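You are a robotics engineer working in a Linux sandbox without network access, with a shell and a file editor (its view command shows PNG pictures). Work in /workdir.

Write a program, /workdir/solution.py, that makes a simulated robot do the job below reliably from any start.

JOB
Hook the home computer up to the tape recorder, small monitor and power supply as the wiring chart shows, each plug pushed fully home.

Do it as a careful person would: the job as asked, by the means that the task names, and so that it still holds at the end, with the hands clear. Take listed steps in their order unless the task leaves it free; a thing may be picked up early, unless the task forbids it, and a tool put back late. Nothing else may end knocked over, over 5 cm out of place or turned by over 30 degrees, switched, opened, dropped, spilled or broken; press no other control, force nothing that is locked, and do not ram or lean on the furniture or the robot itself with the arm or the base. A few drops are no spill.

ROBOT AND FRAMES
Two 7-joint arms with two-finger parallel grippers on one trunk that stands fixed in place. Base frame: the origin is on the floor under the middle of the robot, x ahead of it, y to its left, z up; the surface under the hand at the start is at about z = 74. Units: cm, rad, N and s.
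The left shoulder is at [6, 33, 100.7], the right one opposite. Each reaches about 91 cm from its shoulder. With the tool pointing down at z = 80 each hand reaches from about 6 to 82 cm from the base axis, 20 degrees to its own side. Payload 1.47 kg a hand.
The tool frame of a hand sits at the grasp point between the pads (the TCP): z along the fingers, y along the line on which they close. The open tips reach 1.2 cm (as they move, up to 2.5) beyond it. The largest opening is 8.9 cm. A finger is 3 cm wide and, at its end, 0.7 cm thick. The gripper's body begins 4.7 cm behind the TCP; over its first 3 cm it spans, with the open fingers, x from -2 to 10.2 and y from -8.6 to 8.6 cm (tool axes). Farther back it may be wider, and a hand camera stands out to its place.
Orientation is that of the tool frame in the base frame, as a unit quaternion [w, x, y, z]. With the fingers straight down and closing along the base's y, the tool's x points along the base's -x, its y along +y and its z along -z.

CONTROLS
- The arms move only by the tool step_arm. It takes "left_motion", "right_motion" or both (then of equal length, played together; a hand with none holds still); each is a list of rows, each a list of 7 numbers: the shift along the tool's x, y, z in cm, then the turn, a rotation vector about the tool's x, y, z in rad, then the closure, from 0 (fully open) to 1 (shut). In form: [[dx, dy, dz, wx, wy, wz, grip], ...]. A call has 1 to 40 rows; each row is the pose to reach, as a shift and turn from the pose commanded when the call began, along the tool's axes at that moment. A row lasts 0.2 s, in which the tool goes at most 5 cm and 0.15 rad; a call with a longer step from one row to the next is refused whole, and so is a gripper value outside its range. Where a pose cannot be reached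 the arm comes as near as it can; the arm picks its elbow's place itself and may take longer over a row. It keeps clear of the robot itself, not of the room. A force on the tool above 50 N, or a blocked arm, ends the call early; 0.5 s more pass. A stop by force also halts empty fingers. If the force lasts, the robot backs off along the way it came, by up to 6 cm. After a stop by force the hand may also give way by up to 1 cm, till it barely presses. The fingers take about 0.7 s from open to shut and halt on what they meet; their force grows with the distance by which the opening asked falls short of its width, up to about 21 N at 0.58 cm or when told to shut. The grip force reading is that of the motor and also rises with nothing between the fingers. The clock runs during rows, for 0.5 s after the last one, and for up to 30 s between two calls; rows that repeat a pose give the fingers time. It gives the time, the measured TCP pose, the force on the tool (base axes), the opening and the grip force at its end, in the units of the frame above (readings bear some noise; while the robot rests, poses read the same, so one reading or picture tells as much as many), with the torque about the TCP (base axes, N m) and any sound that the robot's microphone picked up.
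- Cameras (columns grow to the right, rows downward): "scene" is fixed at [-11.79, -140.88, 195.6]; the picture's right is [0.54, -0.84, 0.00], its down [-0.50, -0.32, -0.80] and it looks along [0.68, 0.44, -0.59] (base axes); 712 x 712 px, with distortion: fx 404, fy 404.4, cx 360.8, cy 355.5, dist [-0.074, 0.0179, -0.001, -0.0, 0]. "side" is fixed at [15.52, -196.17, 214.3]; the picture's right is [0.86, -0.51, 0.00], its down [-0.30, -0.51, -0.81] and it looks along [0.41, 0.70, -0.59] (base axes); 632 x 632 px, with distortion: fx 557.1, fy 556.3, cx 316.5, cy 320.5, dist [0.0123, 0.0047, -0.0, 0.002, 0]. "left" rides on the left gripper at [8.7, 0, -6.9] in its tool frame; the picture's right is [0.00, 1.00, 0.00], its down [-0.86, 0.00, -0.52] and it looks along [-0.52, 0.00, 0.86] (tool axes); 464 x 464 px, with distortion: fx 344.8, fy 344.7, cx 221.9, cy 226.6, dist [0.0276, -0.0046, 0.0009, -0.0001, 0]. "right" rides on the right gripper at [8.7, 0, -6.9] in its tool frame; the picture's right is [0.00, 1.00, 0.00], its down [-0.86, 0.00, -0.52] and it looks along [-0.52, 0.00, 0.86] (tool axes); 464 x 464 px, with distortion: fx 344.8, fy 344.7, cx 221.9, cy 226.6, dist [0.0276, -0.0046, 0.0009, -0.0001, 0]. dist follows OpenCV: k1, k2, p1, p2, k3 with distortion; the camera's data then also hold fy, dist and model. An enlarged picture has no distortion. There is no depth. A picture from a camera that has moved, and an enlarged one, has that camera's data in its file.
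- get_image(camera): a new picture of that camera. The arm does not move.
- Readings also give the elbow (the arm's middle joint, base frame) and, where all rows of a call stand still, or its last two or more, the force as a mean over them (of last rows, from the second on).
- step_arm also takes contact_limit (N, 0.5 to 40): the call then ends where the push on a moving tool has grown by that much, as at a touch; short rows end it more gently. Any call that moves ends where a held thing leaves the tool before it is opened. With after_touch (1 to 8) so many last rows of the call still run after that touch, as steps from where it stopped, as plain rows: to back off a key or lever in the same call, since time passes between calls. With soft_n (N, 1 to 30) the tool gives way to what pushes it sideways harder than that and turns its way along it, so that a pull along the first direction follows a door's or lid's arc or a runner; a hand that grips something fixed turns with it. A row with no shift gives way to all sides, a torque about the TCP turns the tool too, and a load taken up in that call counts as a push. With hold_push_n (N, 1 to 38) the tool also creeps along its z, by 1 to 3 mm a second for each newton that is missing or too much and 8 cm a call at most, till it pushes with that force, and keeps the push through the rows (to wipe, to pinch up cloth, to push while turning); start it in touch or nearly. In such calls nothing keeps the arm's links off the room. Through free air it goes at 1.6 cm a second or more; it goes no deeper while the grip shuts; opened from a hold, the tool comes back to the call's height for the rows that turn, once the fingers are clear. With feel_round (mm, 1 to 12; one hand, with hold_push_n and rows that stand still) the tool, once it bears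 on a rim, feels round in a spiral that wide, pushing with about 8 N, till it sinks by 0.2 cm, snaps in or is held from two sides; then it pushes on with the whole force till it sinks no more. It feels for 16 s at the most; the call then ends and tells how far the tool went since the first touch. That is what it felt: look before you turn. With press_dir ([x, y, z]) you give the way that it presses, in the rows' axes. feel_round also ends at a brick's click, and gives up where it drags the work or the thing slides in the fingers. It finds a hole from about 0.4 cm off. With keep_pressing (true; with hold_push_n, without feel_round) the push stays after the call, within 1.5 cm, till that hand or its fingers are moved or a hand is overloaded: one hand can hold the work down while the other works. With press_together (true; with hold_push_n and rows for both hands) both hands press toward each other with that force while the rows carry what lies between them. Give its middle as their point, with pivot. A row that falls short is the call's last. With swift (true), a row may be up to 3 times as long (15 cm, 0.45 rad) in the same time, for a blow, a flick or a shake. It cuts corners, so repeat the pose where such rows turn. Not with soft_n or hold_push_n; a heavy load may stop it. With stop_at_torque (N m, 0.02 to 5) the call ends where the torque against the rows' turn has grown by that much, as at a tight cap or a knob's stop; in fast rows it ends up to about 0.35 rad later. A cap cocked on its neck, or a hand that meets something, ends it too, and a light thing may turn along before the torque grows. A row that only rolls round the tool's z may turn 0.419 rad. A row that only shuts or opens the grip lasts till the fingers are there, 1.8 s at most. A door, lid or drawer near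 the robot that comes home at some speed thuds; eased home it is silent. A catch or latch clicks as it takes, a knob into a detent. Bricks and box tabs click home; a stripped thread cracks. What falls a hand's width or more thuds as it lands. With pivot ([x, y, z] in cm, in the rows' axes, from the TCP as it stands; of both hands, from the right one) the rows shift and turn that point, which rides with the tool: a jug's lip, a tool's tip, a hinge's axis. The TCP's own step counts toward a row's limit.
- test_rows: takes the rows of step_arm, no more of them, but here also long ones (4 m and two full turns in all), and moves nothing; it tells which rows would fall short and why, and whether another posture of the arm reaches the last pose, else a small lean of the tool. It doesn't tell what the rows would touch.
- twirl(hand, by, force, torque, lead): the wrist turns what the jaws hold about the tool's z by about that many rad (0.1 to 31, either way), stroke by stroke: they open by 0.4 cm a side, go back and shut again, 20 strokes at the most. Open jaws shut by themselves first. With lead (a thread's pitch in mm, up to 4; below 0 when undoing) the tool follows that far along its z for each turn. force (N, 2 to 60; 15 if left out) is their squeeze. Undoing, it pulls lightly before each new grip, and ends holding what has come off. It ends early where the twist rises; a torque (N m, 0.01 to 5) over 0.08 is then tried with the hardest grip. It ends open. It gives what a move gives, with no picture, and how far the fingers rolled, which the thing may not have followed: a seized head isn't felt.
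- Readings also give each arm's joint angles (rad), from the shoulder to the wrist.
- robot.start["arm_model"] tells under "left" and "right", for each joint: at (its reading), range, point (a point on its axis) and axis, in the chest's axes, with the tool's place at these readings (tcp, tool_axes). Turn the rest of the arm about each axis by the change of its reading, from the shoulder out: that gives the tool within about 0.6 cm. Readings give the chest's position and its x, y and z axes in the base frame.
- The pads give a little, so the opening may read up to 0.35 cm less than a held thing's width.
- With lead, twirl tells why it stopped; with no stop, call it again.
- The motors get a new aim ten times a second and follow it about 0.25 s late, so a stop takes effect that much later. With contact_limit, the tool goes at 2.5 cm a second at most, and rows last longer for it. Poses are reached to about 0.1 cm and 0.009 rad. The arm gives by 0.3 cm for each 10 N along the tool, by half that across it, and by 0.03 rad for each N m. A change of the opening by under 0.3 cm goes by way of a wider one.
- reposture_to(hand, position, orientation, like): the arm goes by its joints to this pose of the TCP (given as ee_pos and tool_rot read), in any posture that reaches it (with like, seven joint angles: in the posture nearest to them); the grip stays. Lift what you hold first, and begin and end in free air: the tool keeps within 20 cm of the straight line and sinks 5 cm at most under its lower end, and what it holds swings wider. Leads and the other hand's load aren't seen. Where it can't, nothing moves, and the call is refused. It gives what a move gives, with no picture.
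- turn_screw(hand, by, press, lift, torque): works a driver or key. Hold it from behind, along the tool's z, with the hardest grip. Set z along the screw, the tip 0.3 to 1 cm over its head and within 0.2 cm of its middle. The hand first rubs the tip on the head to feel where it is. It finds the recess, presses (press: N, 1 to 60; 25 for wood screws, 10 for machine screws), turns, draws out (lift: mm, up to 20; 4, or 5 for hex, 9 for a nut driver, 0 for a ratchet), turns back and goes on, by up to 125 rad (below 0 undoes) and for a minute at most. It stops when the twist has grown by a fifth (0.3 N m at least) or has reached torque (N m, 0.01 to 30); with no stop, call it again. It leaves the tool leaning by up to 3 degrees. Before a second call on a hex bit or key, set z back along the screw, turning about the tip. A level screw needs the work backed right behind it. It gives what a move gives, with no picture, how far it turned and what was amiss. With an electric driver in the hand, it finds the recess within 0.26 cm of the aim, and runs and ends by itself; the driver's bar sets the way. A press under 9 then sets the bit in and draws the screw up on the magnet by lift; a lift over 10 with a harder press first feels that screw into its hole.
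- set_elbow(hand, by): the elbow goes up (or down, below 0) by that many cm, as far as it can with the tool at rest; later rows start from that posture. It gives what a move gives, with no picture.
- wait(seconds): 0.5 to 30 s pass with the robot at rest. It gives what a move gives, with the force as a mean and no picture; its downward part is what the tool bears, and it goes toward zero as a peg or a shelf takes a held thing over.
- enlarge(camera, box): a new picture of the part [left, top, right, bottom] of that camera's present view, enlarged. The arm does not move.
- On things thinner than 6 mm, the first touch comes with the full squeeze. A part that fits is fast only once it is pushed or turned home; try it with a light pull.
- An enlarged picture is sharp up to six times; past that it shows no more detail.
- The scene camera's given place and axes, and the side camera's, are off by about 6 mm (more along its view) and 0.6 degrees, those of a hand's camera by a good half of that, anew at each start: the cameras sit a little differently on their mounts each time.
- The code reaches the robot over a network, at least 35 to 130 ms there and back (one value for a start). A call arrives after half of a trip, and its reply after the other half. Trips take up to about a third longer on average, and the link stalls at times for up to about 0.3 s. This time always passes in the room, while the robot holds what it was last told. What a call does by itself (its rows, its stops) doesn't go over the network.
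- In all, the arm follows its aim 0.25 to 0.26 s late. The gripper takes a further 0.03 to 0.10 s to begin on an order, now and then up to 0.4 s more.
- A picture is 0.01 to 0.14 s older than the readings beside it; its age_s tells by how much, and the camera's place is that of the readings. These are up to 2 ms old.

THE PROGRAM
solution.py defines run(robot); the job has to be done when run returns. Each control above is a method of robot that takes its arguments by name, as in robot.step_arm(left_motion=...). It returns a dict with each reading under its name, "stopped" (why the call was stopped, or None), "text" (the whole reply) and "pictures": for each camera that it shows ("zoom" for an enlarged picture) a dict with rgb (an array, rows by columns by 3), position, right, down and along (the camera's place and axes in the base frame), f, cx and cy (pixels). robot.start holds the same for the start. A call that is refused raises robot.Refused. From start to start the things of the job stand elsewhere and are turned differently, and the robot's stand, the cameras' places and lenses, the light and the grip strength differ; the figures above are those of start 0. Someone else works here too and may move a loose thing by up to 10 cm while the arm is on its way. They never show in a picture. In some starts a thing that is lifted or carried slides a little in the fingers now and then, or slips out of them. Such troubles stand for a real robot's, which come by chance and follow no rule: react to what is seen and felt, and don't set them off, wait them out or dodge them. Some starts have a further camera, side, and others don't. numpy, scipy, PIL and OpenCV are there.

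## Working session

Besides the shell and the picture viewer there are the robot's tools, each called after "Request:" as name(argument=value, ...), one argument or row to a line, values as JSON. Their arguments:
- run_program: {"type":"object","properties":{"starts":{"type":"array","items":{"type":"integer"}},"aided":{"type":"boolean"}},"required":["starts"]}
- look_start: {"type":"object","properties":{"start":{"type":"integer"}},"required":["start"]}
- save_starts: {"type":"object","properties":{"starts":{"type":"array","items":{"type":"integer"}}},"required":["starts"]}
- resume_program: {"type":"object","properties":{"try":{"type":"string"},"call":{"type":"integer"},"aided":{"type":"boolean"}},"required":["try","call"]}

Start 0 reads:
clock: 0.0
left_ee_pos: [40.75, 21.92, 110.08]
left_tool_rot: [0.0, 0.0, 1.0, 0.0]
left_ft_force: [0.0, 0.0, -0.4]
left_ft_torque: [0.02, 0.01, -0.02]
left_grip_width: 8.86
left_gripper_force: 0.0
left_joint angles: [0.445, -0.38, -0.108, 2.032, -0.04, 1.489, -2.794]
left_elbow: [0.9, 35.8, 129.79]
right_ee_pos: [44.88, -11.3, 102.51]
right_tool_rot: [0.0, 0.0, 1.0, 0.0]
right_ft_force: [0.6, -0.3, 0.2]
right_ft_torque: [0.01, -0.03, -0.01]
right_grip_width: 8.86
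right_gripper_force: 0.1
right_joint angles: [0.585, -0.112, -0.072, 1.997, -0.009, 1.257, -2.625]
right_elbow: [7.8, -32.42, 130.58]
chest position: [0.01, 0.02, 100.72]
chest axes: [[1.0, 0.0, 0.0], [0.0, 1.0, 0.0], [0.0, 0.0, 1.0]]
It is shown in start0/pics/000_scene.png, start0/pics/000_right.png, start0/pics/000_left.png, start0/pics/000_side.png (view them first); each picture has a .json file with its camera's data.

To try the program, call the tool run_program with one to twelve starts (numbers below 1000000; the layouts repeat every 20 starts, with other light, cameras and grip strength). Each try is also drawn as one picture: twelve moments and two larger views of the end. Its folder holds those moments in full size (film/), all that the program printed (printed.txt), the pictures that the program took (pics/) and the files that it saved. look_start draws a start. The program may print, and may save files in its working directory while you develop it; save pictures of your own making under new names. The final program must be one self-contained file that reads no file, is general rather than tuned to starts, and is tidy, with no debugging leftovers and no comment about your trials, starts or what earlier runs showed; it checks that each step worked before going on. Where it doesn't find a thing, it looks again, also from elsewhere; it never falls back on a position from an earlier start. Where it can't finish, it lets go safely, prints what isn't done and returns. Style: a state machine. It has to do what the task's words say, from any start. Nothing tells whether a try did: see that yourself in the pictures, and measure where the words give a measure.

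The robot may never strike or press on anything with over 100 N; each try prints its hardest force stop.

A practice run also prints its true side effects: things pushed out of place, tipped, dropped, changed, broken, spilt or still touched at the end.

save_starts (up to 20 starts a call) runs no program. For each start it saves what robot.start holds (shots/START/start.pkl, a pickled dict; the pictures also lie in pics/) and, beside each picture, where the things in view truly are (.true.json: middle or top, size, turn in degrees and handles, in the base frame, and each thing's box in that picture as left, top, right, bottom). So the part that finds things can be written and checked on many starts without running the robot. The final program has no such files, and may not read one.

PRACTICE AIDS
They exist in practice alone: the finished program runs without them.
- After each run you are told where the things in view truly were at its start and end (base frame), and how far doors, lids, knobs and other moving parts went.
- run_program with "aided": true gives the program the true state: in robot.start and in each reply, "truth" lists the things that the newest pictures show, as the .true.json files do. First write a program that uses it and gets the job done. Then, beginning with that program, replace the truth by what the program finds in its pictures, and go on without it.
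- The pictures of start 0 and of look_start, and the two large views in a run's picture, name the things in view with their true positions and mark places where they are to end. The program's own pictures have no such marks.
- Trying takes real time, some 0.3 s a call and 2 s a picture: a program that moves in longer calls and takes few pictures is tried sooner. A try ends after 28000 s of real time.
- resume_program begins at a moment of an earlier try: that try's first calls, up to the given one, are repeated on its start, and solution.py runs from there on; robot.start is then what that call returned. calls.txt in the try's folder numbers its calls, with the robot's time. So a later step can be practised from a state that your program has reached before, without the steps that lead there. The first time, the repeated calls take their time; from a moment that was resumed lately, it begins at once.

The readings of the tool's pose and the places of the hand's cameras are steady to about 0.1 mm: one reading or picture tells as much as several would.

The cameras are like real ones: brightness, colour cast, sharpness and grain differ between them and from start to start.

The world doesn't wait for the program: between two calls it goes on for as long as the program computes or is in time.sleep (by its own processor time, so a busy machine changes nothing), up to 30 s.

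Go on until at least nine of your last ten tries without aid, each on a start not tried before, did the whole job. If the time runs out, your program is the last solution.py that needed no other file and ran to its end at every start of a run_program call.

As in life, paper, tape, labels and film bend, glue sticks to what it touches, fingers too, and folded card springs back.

```bash
cd /workdir; ls -laR . | head -50; for f in start0/pics/*.json; do echo $f; cat $f; echo; done; nproc; free -g; python3 -c "import numpy, scipy, cv2, PIL; print(numpy.__version__, scipy.__version__, cv2.__version__, PIL.__version__)"; pip list 2>/dev/null
```

```text
.:
total 16
drwxr-xr-x  4 agent agent 4096 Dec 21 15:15 .
drwxr-xr-x 22 root  root  4096 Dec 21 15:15 ..
drwxr-xr-x  2 agent agent 4096 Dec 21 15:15 pics
drwxr-xr-x  3 agent agent 4096 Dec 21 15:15 start0

./pics:
total 8
drwxr-xr-x 2 agent agent 4096 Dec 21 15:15 .
drwxr-xr-x 4 agent agent 4096 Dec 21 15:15 ..

./start0:
total 12
drwxr-xr-x 3 agent agent 4096 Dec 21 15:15 .
drwxr-xr-x 4 agent agent 4096 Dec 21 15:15 ..
drwxr-xr-x 2 agent agent 4096 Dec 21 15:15 pics

./start0/pics:
total 1740
drwxr-xr-x 2 agent agent   4096 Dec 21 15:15 .
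drwxr-xr-x 3 agent agent   4096 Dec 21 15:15 ..
-rw-r--r-- 1 agent agent    274 Jan  1  1970 000_left.json
-rw-r--r-- 1 agent agent 274146 Jan  1  1970 000_left.png
-rw-r--r-- 1 agent agent    275 Jan  1  1970 000_right.json
-rw-r--r-- 1 agent agent 260547 Jan  1  1970 000_right.png
-rw-r--r-- 1 agent agent    272 Jan  1  1970 000_scene.json
-rw-r--r-- 1 agent agent 666021 Jan  1  1970 000_scene.png
-rw-r--r-- 1 agent agent    269 Jan  1  1970 000_side.json
-rw-r--r-- 1 agent agent 549076 Jan  1  1970 000_side.png
start0/pics/000_left.json
{"position": [32.08, 21.96, 117.06], "right": [-0.0003, 1.0, -0.0004], "down": [0.8557, 0.0005, 0.5175], "along": [0.5175, -0.0002, -0.8557], "f": 344.8, "cx": 221.9, "cy": 226.6, "fy": 344.7, "dist": [0.0276, -0.0046, 0.0009, -0.0001, 0], "model": "radial", "age_s": 0.025}
start0/pics/000_right.json
{"position": [36.29, -11.39, 109.39], "right": [-0.0004, 1.0, -0.0005], "down": [0.8557, 0.0007, 0.5176], "along": [0.5176, -0.0002, -0.8557], "f": 344.8, "cx": 221.9, "cy": 226.6, "fy": 344.7, "dist": [0.0276, -0.0046, 0.0009, -0.0001, 0], "model": "radial", "age_s": 0.021}
start0/pics/000_scene.json
{"position": [-11.79, -140.88, 195.6], "right": [0.5416, -0.8406, 0.0], "down": [-0.4993, -0.3217, -0.8045], "along": [0.6763, 0.4357, -0.594], "f": 404.0, "cx": 360.8, "cy": 355.5, "fy": 404.4, "dist": [-0.074, 0.0179, -0.001, -0.0, 0], "model": "radial", "age_s": 0.061}
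start0/pics/000_side.json
{"position": [15.52, -196.17, 214.3], "right": [0.863, -0.5051, 0.0], "down": [-0.2969, -0.5073, -0.809], "along": [0.4087, 0.6982, -0.5878], "f": 557.1, "cx": 316.5, "cy": 320.5, "fy": 556.3, "dist": [0.0123, 0.0047, -0.0, 0.002, 0], "model": "radial", "age_s": 0.107}
2
               total        used        free      shared  buff/cache   available
Mem:               3           0           3           0           0           3
Swap:              0           0           0
2.3.5 1.16.1 4.12.0 12.3.0
```

View /workdir/start0/pics/000_scene.png

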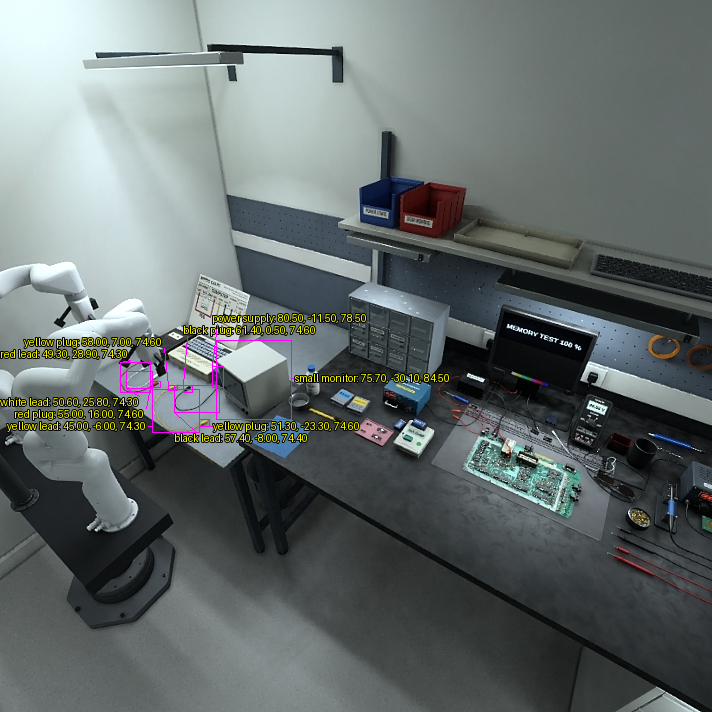

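View /workdir/start0/pics/000_right.png

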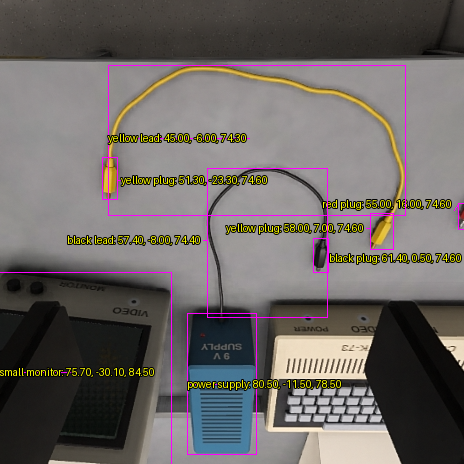

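View /workdir/start0/pics/000_left.png

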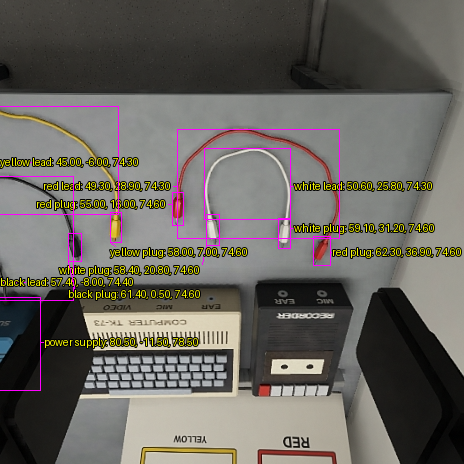

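View /workdir/start0/pics/000_side.png

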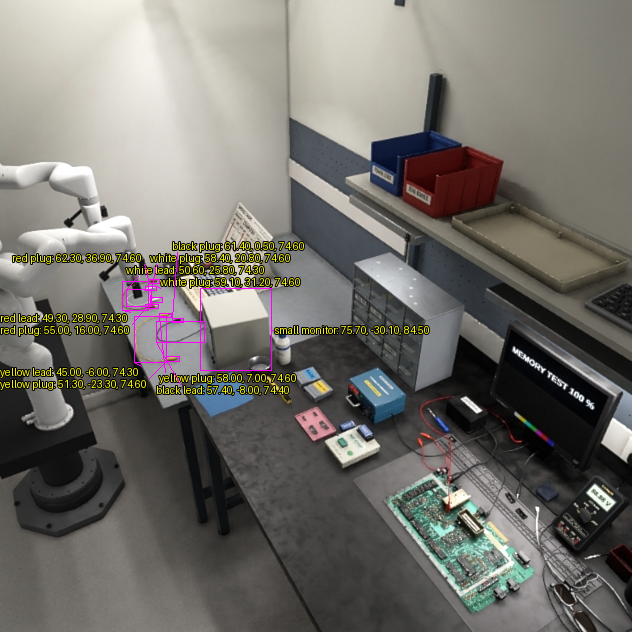

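Request:
save_starts(
  starts=[0,1,2,3,4,5,6,7,8,9,10,11,12,13,14,15,16,17,18,19],
)

```text
shots/0: start.pkl, pics/000_scene.true.json, pics/000_right.true.json, pics/000_left.true.json, pics/000_side.true.json
shots/1: start.pkl, pics/000_scene.true.json, pics/000_right.true.json, pics/000_left.true.json, pics/000_side.true.json
shots/2: start.pkl, pics/000_scene.true.json, pics/000_right.true.json, pics/000_left.true.json, pics/000_side.true.json
shots/3: start.pkl, pics/000_scene.true.json, pics/000_right.true.json, pics/000_left.true.json, pics/000_side.true.json
shots/4: start.pkl, pics/000_scene.true.json, pics/000_right.true.json, pics/000_left.true.json, pics/000_side.true.json
shots/5: start.pkl, pics/000_scene.true.json, pics/000_right.true.json, pics/000_left.true.json, pics/000_side.true.json
shots/6: start.pkl, pics/000_scene.true.json, pics/000_right.true.json, pics/000_left.true.json, pics/000_side.true.json
shots/7: start.pkl, pics/000_scene.true.json, pics/000_right.true.json, pics/000_left.true.json, pics/000_side.true.json
shots/8: start.pkl, pics/000_scene.true.json, pics/000_right.true.json, pics/000_left.true.json, pics/000_side.true.json
shots/9: start.pkl, pics/000_scene.true.json, pics/000_right.true.json, pics/000_left.true.json, pics/000_side.true.json
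shots/10: start.pkl, pics/000_scene.true.json, pics/000_right.true.json, pics/000_left.true.json, pics/000_side.true.json
shots/11: start.pkl, pics/000_scene.true.json, pics/000_right.true.json, pics/000_left.true.json, pics/000_side.true.json
shots/12: start.pkl, pics/000_scene.true.json, pics/000_right.true.json, pics/000_left.true.json, pics/000_side.true.json
shots/13: start.pkl, pics/000_scene.true.json, pics/000_right.true.json, pics/000_left.true.json, pics/000_side.true.json
shots/14: start.pkl, pics/000_scene.true.json, pics/000_right.true.json, pics/000_left.true.json, pics/000_side.true.json
shots/15: start.pkl, pics/000_scene.true.json, pics/000_right.true.json, pics/000_left.true.json, pics/000_side.true.json
shots/16: start.pkl, pics/000_scene.true.json, pics/000_right.true.json, pics/000_left.true.json, pics/000_side.true.json
shots/17: start.pkl, pics/000_scene.true.json, pics/000_right.true.json, pics/000_left.true.json, pics/000_side.true.json
shots/18: start.pkl, pics/000_scene.true.json, pics/000_right.true.json, pics/000_left.true.json, pics/000_side.true.json
shots/19: start.pkl, pics/000_scene.true.json, pics/000_right.true.json, pics/000_left.true.json, pics/000_side.true.json
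```

```bash
cd /workdir; ls -la shots/0 shots/0/pics; for f in shots/0/pics/*.true.json; do echo $f; cat $f; echo; done; python3 -c "
import pickle,numpy as np
d=pickle.load(open('shots/0/start.pkl','rb'))
def show(d,p=''):
    for k,v in d.items():
        if isinstance(v,dict): print(p+k+':'); show(v,p+'  ')
        elif isinstance(v,np.ndarray): print(p+k,v.shape,v.dtype)
        else: print(p+k,repr(v))
show(d)
"
```

```text
shots/0:
total 3936
drwxr-xr-x  3 agent agent    4096 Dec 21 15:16 .
drwxr-xr-x 22 agent agent    4096 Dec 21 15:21 ..
drwxr-xr-x  2 agent agent    4096 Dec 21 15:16 pics
-rw-r--r--  1 agent agent 4016368 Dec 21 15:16 start.pkl

shots/0/pics:
total 1748
drwxr-xr-x 2 agent agent   4096 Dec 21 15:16 .
drwxr-xr-x 3 agent agent   4096 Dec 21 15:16 ..
-rw-r--r-- 1 agent agent    274 Jan  1  1970 000_left.json
-rw-r--r-- 1 agent agent 265131 Jan  1  1970 000_left.png
-rw-r--r-- 1 agent agent   2197 Jan  1  1970 000_left.true.json
-rw-r--r-- 1 agent agent    275 Jan  1  1970 000_right.json
-rw-r--r-- 1 agent agent 258216 Jan  1  1970 000_right.png
-rw-r--r-- 1 agent agent   2113 Jan  1  1970 000_right.true.json
-rw-r--r-- 1 agent agent    272 Jan  1  1970 000_scene.json
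-rw-r--r-- 1 agent agent 668454 Jan  1  1970 000_scene.png
-rw-r--r-- 1 agent agent   2172 Jan  1  1970 000_scene.true.json
-rw-r--r-- 1 agent agent    269 Jan  1  1970 000_side.json
-rw-r--r-- 1 agent agent 545165 Jan  1  1970 000_side.png
-rw-r--r-- 1 agent agent   2230 Jan  1  1970 000_side.true.json
shots/0/pics/000_left.true.json
{"time_s": 0.0, "things": [{"name": "white lead", "centre": [50.6, 25.8, 74.3], "corners": [[56.7, 31.3, 74.6], [48.1, 29.4, 74.2], [48.2, 21.5, 74.2], [56.0, 20.5, 74.6]], "top_z": 74.6, "box": [204, 148, 290, 219]}, {"name": "white plug", "centre": [59.1, 31.2, 74.6], "size": [1.4, 1.2, 5.2], "yaw": -91.0, "tilt": 90, "foot_top_z": [74.0, 75.2], "box": [278, 218, 290, 248]}, {"name": "white plug", "centre": [58.4, 20.8, 74.6], "size": [1.4, 1.2, 5.2], "yaw": -82.0, "tilt": 90, "foot_top_z": [74.0, 75.2], "box": [206, 214, 219, 245]}, {"name": "red lead", "centre": [49.3, 28.9, 74.3], "corners": [[60.0, 37.5, 74.6], [49.5, 36.0, 74.2], [45.0, 21.5, 74.2], [52.6, 16.4, 74.6]], "top_z": 74.6, "box": [177, 129, 339, 238]}, {"name": "red plug", "centre": [62.3, 36.9, 74.6], "size": [1.4, 1.2, 5.2], "yaw": -105.0, "tilt": 90, "foot_top_z": [74.0, 75.2], "box": [313, 236, 330, 265]}, {"name": "red plug", "centre": [55.0, 16.0, 74.6], "size": [1.4, 1.2, 5.2], "yaw": -98.0, "tilt": 90, "foot_top_z": [74.0, 75.2], "box": [172, 192, 183, 225]}, {"name": "yellow lead", "centre": [45.0, -6.0, 74.3], "corners": [[55.8, 7.4, 74.6], [46.5, 5.3, 74.2], [42.2, -17.7, 74.2], [49.1, -22.8, 74.6]], "top_z": 74.6, "box": [-23, 106, 118, 214]}, {"name": "yellow plug", "centre": [58.0, 7.0, 74.6], "size": [1.4, 1.2, 4.8], "yaw": -102.0, "tilt": 90, "foot_top_z": [74.0, 75.2], "box": [110, 212, 121, 242]}, {"name": "yellow plug", "centre": [51.3, -23.3, 74.6], "size":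 [1.4, 1.2, 4.8], "yaw": -102.0, "tilt": 90, "foot_top_z": [74.0, 75.2]}, {"name": "black lead", "centre": [57.4, -8.0, 74.4], "corners": [[70.4, -11.5, 75.8], [58.2, 0.6, 74.6], [50.4, -6.7, 74.2], [57.3, -13.0, 74.2]], "top_z": 75.8, "box": [-23, 176, 73, 300]}, {"name": "black plug", "centre": [61.4, 0.5, 74.6], "size": [1.4, 1.2, 4.8], "yaw": -90.0, "tilt": 90, "foot_top_z": [74.0, 75.2], "box": [68, 233, 81, 261]}, {"name": "small monitor", "centre": [75.7, -30.1, 84.5], "size": [21.0, 22.4, 21.0], "yaw": -100.0, "tilt": 0, "foot_top_z": [74.0, 95.0]}, {"name": "power supply", "centre": [80.5, -11.5, 78.5], "size": [8.0, 19.0, 9.0], "yaw": -90.0, "tilt": 0, "foot_top_z": [74.0, 83.0], "box": [-24, 297, 40, 390]}]}
shots/0/pics/000_right.true.json
{"time_s": 0.0, "things": [{"name": "white lead", "centre": [50.6, 25.8, 74.3], "corners": [[56.7, 31.3, 74.6], [48.1, 29.4, 74.2], [48.2, 21.5, 74.2], [56.0, 20.5, 74.6]], "top_z": 74.6}, {"name": "white plug", "centre": [59.1, 31.2, 74.6], "size": [1.4, 1.2, 5.2], "yaw": -91.0, "tilt": 90, "foot_top_z": [74.0, 75.2]}, {"name": "white plug", "centre": [58.4, 20.8, 74.6], "size": [1.4, 1.2, 5.2], "yaw": -82.0, "tilt": 90, "foot_top_z": [74.0, 75.2]}, {"name": "red lead", "centre": [49.3, 28.9, 74.3], "corners": [[60.0, 37.5, 74.6], [49.5, 36.0, 74.2], [45.0, 21.5, 74.2], [52.6, 16.4, 74.6]], "top_z": 74.6}, {"name": "red plug", "centre": [62.3, 36.9, 74.6], "size": [1.4, 1.2, 5.2], "yaw": -105.0, "tilt": 90, "foot_top_z": [74.0, 75.2]}, {"name": "red plug", "centre": [55.0, 16.0, 74.6], "size": [1.4, 1.2, 5.2], "yaw": -98.0, "tilt": 90, "foot_top_z": [74.0, 75.2], "box": [458, 203, 467, 229]}, {"name": "yellow lead", "centre": [45.0, -6.0, 74.3], "corners": [[55.8, 7.4, 74.6], [46.5, 5.3, 74.2], [42.2, -17.7, 74.2], [49.1,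 -22.8, 74.6]], "top_z": 74.6, "box": [108, 65, 405, 215]}, {"name": "yellow plug", "centre": [58.0, 7.0, 74.6], "size": [1.4, 1.2, 4.8], "yaw": -102.0, "tilt": 90, "foot_top_z": [74.0, 75.2], "box": [370, 213, 393, 249]}, {"name": "yellow plug", "centre": [51.3, -23.3, 74.6], "size": [1.4, 1.2, 4.8], "yaw": -102.0, "tilt": 90, "foot_top_z": [74.0, 75.2], "box": [102, 157, 117, 199]}, {"name": "black lead", "centre": [57.4, -8.0, 74.4], "corners": [[70.4, -11.5, 75.8], [58.2, 0.6, 74.6], [50.4, -6.7, 74.2], [57.3, -13.0, 74.2]], "top_z": 75.8, "box": [207, 168, 327, 317]}, {"name": "black plug", "centre": [61.4, 0.5, 74.6], "size": [1.4, 1.2, 4.8], "yaw": -90.0, "tilt": 90, "foot_top_z": [74.0, 75.2], "box": [313, 238, 328, 272]}, {"name": "small monitor", "centre": [75.7, -30.1, 84.5], "size": [21.0, 22.4, 21.0], "yaw": -100.0, "tilt": 0, "foot_top_z": [74.0, 95.0], "box": [-26, 272, 171, 474]}, {"name": "power supply", "centre": [80.5, -11.5, 78.5], "size": [8.0, 19.0, 9.0], "yaw": -90.0, "tilt": 0, "foot_top_z": [74.0, 83.0], "box": [187, 313, 256, 454]}]}
shots/0/pics/000_scene.true.json
{"time_s": 0.0, "things": [{"name": "white lead", "centre": [50.6, 25.8, 74.3], "corners": [[56.7, 31.3, 74.6], [48.1, 29.4, 74.2], [48.2, 21.5, 74.2], [56.0, 20.5, 74.6]], "top_z": 74.6, "box": [126, 371, 152, 388]}, {"name": "white plug", "centre": [59.1, 31.2, 74.6], "size": [1.4, 1.2, 5.2], "yaw": -91.0, "tilt": 90, "foot_top_z": [74.0, 75.2]}, {"name": "white plug", "centre": [58.4, 20.8, 74.6], "size": [1.4, 1.2, 5.2], "yaw": -82.0, "tilt": 90, "foot_top_z": [74.0, 75.2]}, {"name": "red lead", "centre": [49.3, 28.9, 74.3], "corners": [[60.0, 37.5, 74.6], [49.5, 36.0, 74.2], [45.0, 21.5, 74.2], [52.6, 16.4, 74.6]], "top_z": 74.6, "box": [120, 362, 150, 392]}, {"name": "red plug",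 "centre": [62.3, 36.9, 74.6], "size": [1.4, 1.2, 5.2], "yaw": -105.0, "tilt": 90, "foot_top_z": [74.0, 75.2]}, {"name": "red plug", "centre": [55.0, 16.0, 74.6], "size": [1.4, 1.2, 5.2], "yaw": -98.0, "tilt": 90, "foot_top_z": [74.0, 75.2], "box": [150, 381, 160, 387]}, {"name": "yellow lead", "centre": [45.0, -6.0, 74.3], "corners": [[55.8, 7.4, 74.6], [46.5, 5.3, 74.2], [42.2, -17.7, 74.2], [49.1, -22.8, 74.6]], "top_z": 74.6, "box": [152, 389, 199, 432]}, {"name": "yellow plug", "centre": [58.0, 7.0, 74.6], "size": [1.4, 1.2, 4.8], "yaw": -102.0, "tilt": 90, "foot_top_z": [74.0, 75.2], "box": [168, 385, 177, 390]}, {"name": "yellow plug", "centre": [51.3, -23.3, 74.6], "size": [1.4, 1.2, 4.8], "yaw": -102.0, "tilt": 90, "foot_top_z": [74.0, 75.2], "box": [199, 419, 209, 426]}, {"name": "black lead", "centre": [57.4, -8.0, 74.4], "corners": [[70.4, -11.5, 75.8], [58.2, 0.6, 74.6], [50.4, -6.7, 74.2], [57.3, -13.0, 74.2]], "top_z": 75.8, "box": [174, 385, 219, 412]}, {"name": "black plug", "centre": [61.4, 0.5, 74.6], "size": [1.4, 1.2, 4.8], "yaw": -90.0, "tilt": 90, "foot_top_z": [74.0, 75.2], "box": [183, 385, 192, 392]}, {"name": "small monitor", "centre": [75.7, -30.1, 84.5], "size": [21.0, 22.4, 21.0], "yaw": -100.0, "tilt": 0, "foot_top_z": [74.0, 95.0], "box": [216, 340, 291, 419]}, {"name": "power supply", "centre": [80.5, -11.5, 78.5], "size": [8.0, 19.0, 9.0], "yaw": -90.0, "tilt": 0, "foot_top_z": [74.0, 83.0], "box": [212, 366, 223, 387]}]}
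shots/0/pics/000_side.true.json
{"time_s": 0.0, "things": [{"name": "white lead", "centre": [50.6, 25.8, 74.3], "corners": [[56.7, 31.3, 74.6], [48.1, 29.4, 74.2], [48.2, 21.5, 74.2], [56.0, 20.5, 74.6]], "top_z": 74.6, "box": [126, 289, 151, 306]}, {"name": "white plug", "centre": [59.1, 31.2, 74.6], "size": [1.4, 1.2, 5.2], "yaw": -91.0, "tilt": 90, "foot_top_z": [74.0, 75.2], "box": [145, 286, 156, 290]}, {"name": "white plug", "centre": [58.4, 20.8, 74.6], "size": [1.4, 1.2, 5.2], "yaw": -82.0, "tilt": 90, "foot_top_z": [74.0, 75.2], "box": [150, 297, 162, 302]}, {"name": "red lead", "centre": [49.3, 28.9, 74.3], "corners": [[60.0, 37.5, 74.6], [49.5, 36.0, 74.2], [45.0, 21.5, 74.2], [52.6, 16.4, 74.6]], "top_z": 74.6, "box": [122, 281, 148, 310]}, {"name": "red plug", "centre": [62.3, 36.9, 74.6], "size": [1.4, 1.2, 5.2], "yaw": -105.0, "tilt": 90, "foot_top_z": [74.0, 75.2], "box": [148, 279, 159, 283]}, {"name": "red plug", "centre": [55.0, 16.0, 74.6], "size": [1.4, 1.2, 5.2], "yaw": -98.0, "tilt": 90, "foot_top_z": [74.0, 75.2], "box": [145, 304, 158, 308]}, {"name": "yellow lead", "centre": [45.0, -6.0, 74.3], "corners": [[55.8, 7.4, 74.6], [46.5, 5.3, 74.2], [42.2, -17.7, 74.2], [49.1, -22.8, 74.6]], "top_z": 74.6, "box": [134, 316, 166, 362]}, {"name": "yellow plug", "centre": [58.0, 7.0, 74.6], "size": [1.4, 1.2, 4.8], "yaw": -102.0, "tilt": 90, "foot_top_z": [74.0, 75.2], "box": [159, 313, 171, 317]}, {"name": "yellow plug", "centre": [51.3, -23.3, 74.6], "size": [1.4, 1.2, 4.8], "yaw": -102.0, "tilt": 90, "foot_top_z": [74.0, 75.2], "box": [166, 356, 179, 361]}, {"name": "black lead", "centre": [57.4, -8.0, 74.4], "corners": [[70.4, -11.5, 75.8], [58.2, 0.6, 74.6], [50.4, -6.7, 74.2], [57.3, -13.0, 74.2]], "top_z": 75.8, "box": [156, 321, 204, 342]}, {"name":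 "black plug", "centre": [61.4, 0.5, 74.6], "size": [1.4, 1.2, 4.8], "yaw": -90.0, "tilt": 90, "foot_top_z": [74.0, 75.2], "box": [172, 318, 183, 322]}, {"name": "small monitor", "centre": [75.7, -30.1, 84.5], "size": [21.0, 22.4, 21.0], "yaw": -100.0, "tilt": 0, "foot_top_z": [74.0, 95.0], "box": [200, 288, 271, 370]}, {"name": "power supply", "centre": [80.5, -11.5, 78.5], "size": [8.0, 19.0, 9.0], "yaw": -90.0, "tilt": 0, "foot_top_z": [74.0, 83.0]}]}
stopped None
text 'clock: 0.0\nleft_ee_pos: [40.75, 21.92, 110.08]\nleft_tool_rot: [0.0, 0.0, 1.0, 0.0]\nleft_ft_force: [0.0, 0.0, -0.4]\nleft_ft_torque: [0.02, 0.01, -0.02]\nleft_grip_width: 8.86\nleft_gripper_force: 0.0\nleft_joint angles: [0.445, -0.38, -0.108, 2.032, -0.04, 1.489, -2.794]\nleft_elbow: [0.9, 35.8, 129.79]\nright_ee_pos: [44.88, -11.3, 102.51]\nright_tool_rot: [0.0, 0.0, 1.0, 0.0]\nright_ft_force: [0.6, -0.3, 0.2]\nright_ft_torque: [0.01, -0.03, -0.01]\nright_grip_width: 8.86\nright_gripper_force: 0.1\nright_joint angles: [0.585, -0.112, -0.072, 1.997, -0.009, 1.257, -2.625]\nright_elbow: [7.8, -32.42, 130.58]\nchest position: [0.01, 0.02, 100.72]\nchest axes: [[1.0, 0.0, 0.0], [0.0, 1.0, 0.0], [0.0, 0.0, 1.0]]'
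clock 0.0
left_ee_pos [40.75, 21.92, 110.08]
left_tool_rot [0.0, 0.0, 1.0, 0.0]
left_ft_force [0.0, 0.0, -0.4]
left_ft_torque [0.02, 0.01, -0.02]
left_grip_width 8.86
left_gripper_force 0.0
left_joint angles [0.445, -0.38, -0.108, 2.032, -0.04, 1.489, -2.794]
left_elbow [0.9, 35.8, 129.79]
right_ee_pos [44.88, -11.3, 102.51]
right_tool_rot [0.0, 0.0, 1.0, 0.0]
right_ft_force [0.6, -0.3, 0.2]
right_ft_torque [0.01, -0.03, -0.01]
right_grip_width 8.86
right_gripper_force 0.1
right_joint angles [0.585, -0.112, -0.072, 1.997, -0.009, 1.257, -2.625]
right_elbow [7.8, -32.42, 130.58]
chest position [0.01, 0.02, 100.72]
chest axes [[1.0, 0.0, 0.0], [0.0, 1.0, 0.0], [0.0, 0.0, 1.0]]
pictures:
  scene:
    position (3,) float64
    right (3,) float64
    down (3,) float64
    along (3,) float64
    f 404.0
    cx 360.8
    cy 355.5
    fy 404.4
    dist (5,) float64
    model 'radial'
    age_s 0.061
    rgb (712, 712, 3) uint8
  right:
    position (3,) float64
    right (3,) float64
    down (3,) float64
    along (3,) float64
    f 344.8
    cx 221.9
    cy 226.6
    fy 344.7
    dist (5,) float64
    model 'radial'
    age_s 0.021
    rgb (464, 464, 3) uint8
  left:
    position (3,) float64
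    right (3,) float64
    down (3,) float64
    along (3,) float64
    f 344.8
    cx 221.9
    cy 226.6
    fy 344.7
    dist (5,) float64
    model 'radial'
    age_s 0.025
    rgb (464, 464, 3) uint8
  side:
    position (3,) float64
    right (3,) float64
    down (3,) float64
    along (3,) float64
    f 557.1
    cx 316.5
    cy 320.5
    fy 556.3
    dist (5,) float64
    model 'radial'
    age_s 0.107
    rgb (632, 632, 3) uint8
arm_model:
  left:
    at [0.44454, -0.37996, -0.10769, 2.03139, -0.03997, 1.48842, -2.79375]
    range [[-3.05433, 3.05433], [-2.02458, 2.05949], [-3.05433, 3.05433], [-0.05236, 3.15905], [-3.05433, 3.05433], [-1.65806, 3.10669], [-3.05433, 3.05433]]
    point [[6.0, 33.0, 0.0], [6.0, 33.0, 0.0], [-3.81, 37.67, 27.21], [0.81, 36.1, 29.15], [33.6, 24.53, 34.04], [33.6, 24.53, 34.04], [40.75, 21.94, 24.34]]
    axis [[0.0, 0.0, -1.0], [0.4301, 0.9028, 0.0], [0.3348, -0.1595, -0.9287], [0.3375, 0.9405, -0.0398], [-0.9369, 0.3398, 0.0825], [0.3409, 0.9401, 0.0], [0.0001, 0.0, 1.0]]
    slides [False, False, False, False, False, False, False]
    tcp [40.74, 21.94, 9.36]
    tool_axes [[-1.0, 0.0, 0.0002], [0.0, 1.0, 0.0], [-0.0001, 0.0, -1.0]]
  right:
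    at [0.58521, -0.11205, -0.07243, 1.99701, -0.00855, 1.25629, -2.62567]
    range [[-3.05433, 3.05433], [-2.02458, 2.05949], [-3.05433, 3.05433], [-0.05236, 3.15905], [-3.05433, 3.05433], [-1.65806, 3.10669], [-3.05433, 3.05433]]
    point [[6.0, -33.0, 0.0], [6.0, -33.0, 0.0], [3.27, -34.81, 29.12], [7.81, -32.25, 29.7], [38.26, -15.06, 26.48], [38.26, -15.06, 26.48], [44.88, -11.31, 16.78]]
    axis [[0.0, 0.0, 1.0], [-0.5523, 0.8336, 0.0], [-0.0933, -0.0618, 0.9937], [-0.491, 0.8711, 0.0081], [0.8272, 0.4691, -0.3092], [-0.4933, 0.8699, 0.0], [0.0001, 0.0001, -1.0]]
    slides [False, False, False, False, False, False, False]
    tcp [44.88, -11.31, 1.8]
    tool_axes [[-1.0, 0.0001, -0.0001], [0.0001, 1.0, 0.0001], [0.0001, 0.0001, -1.0]]
```

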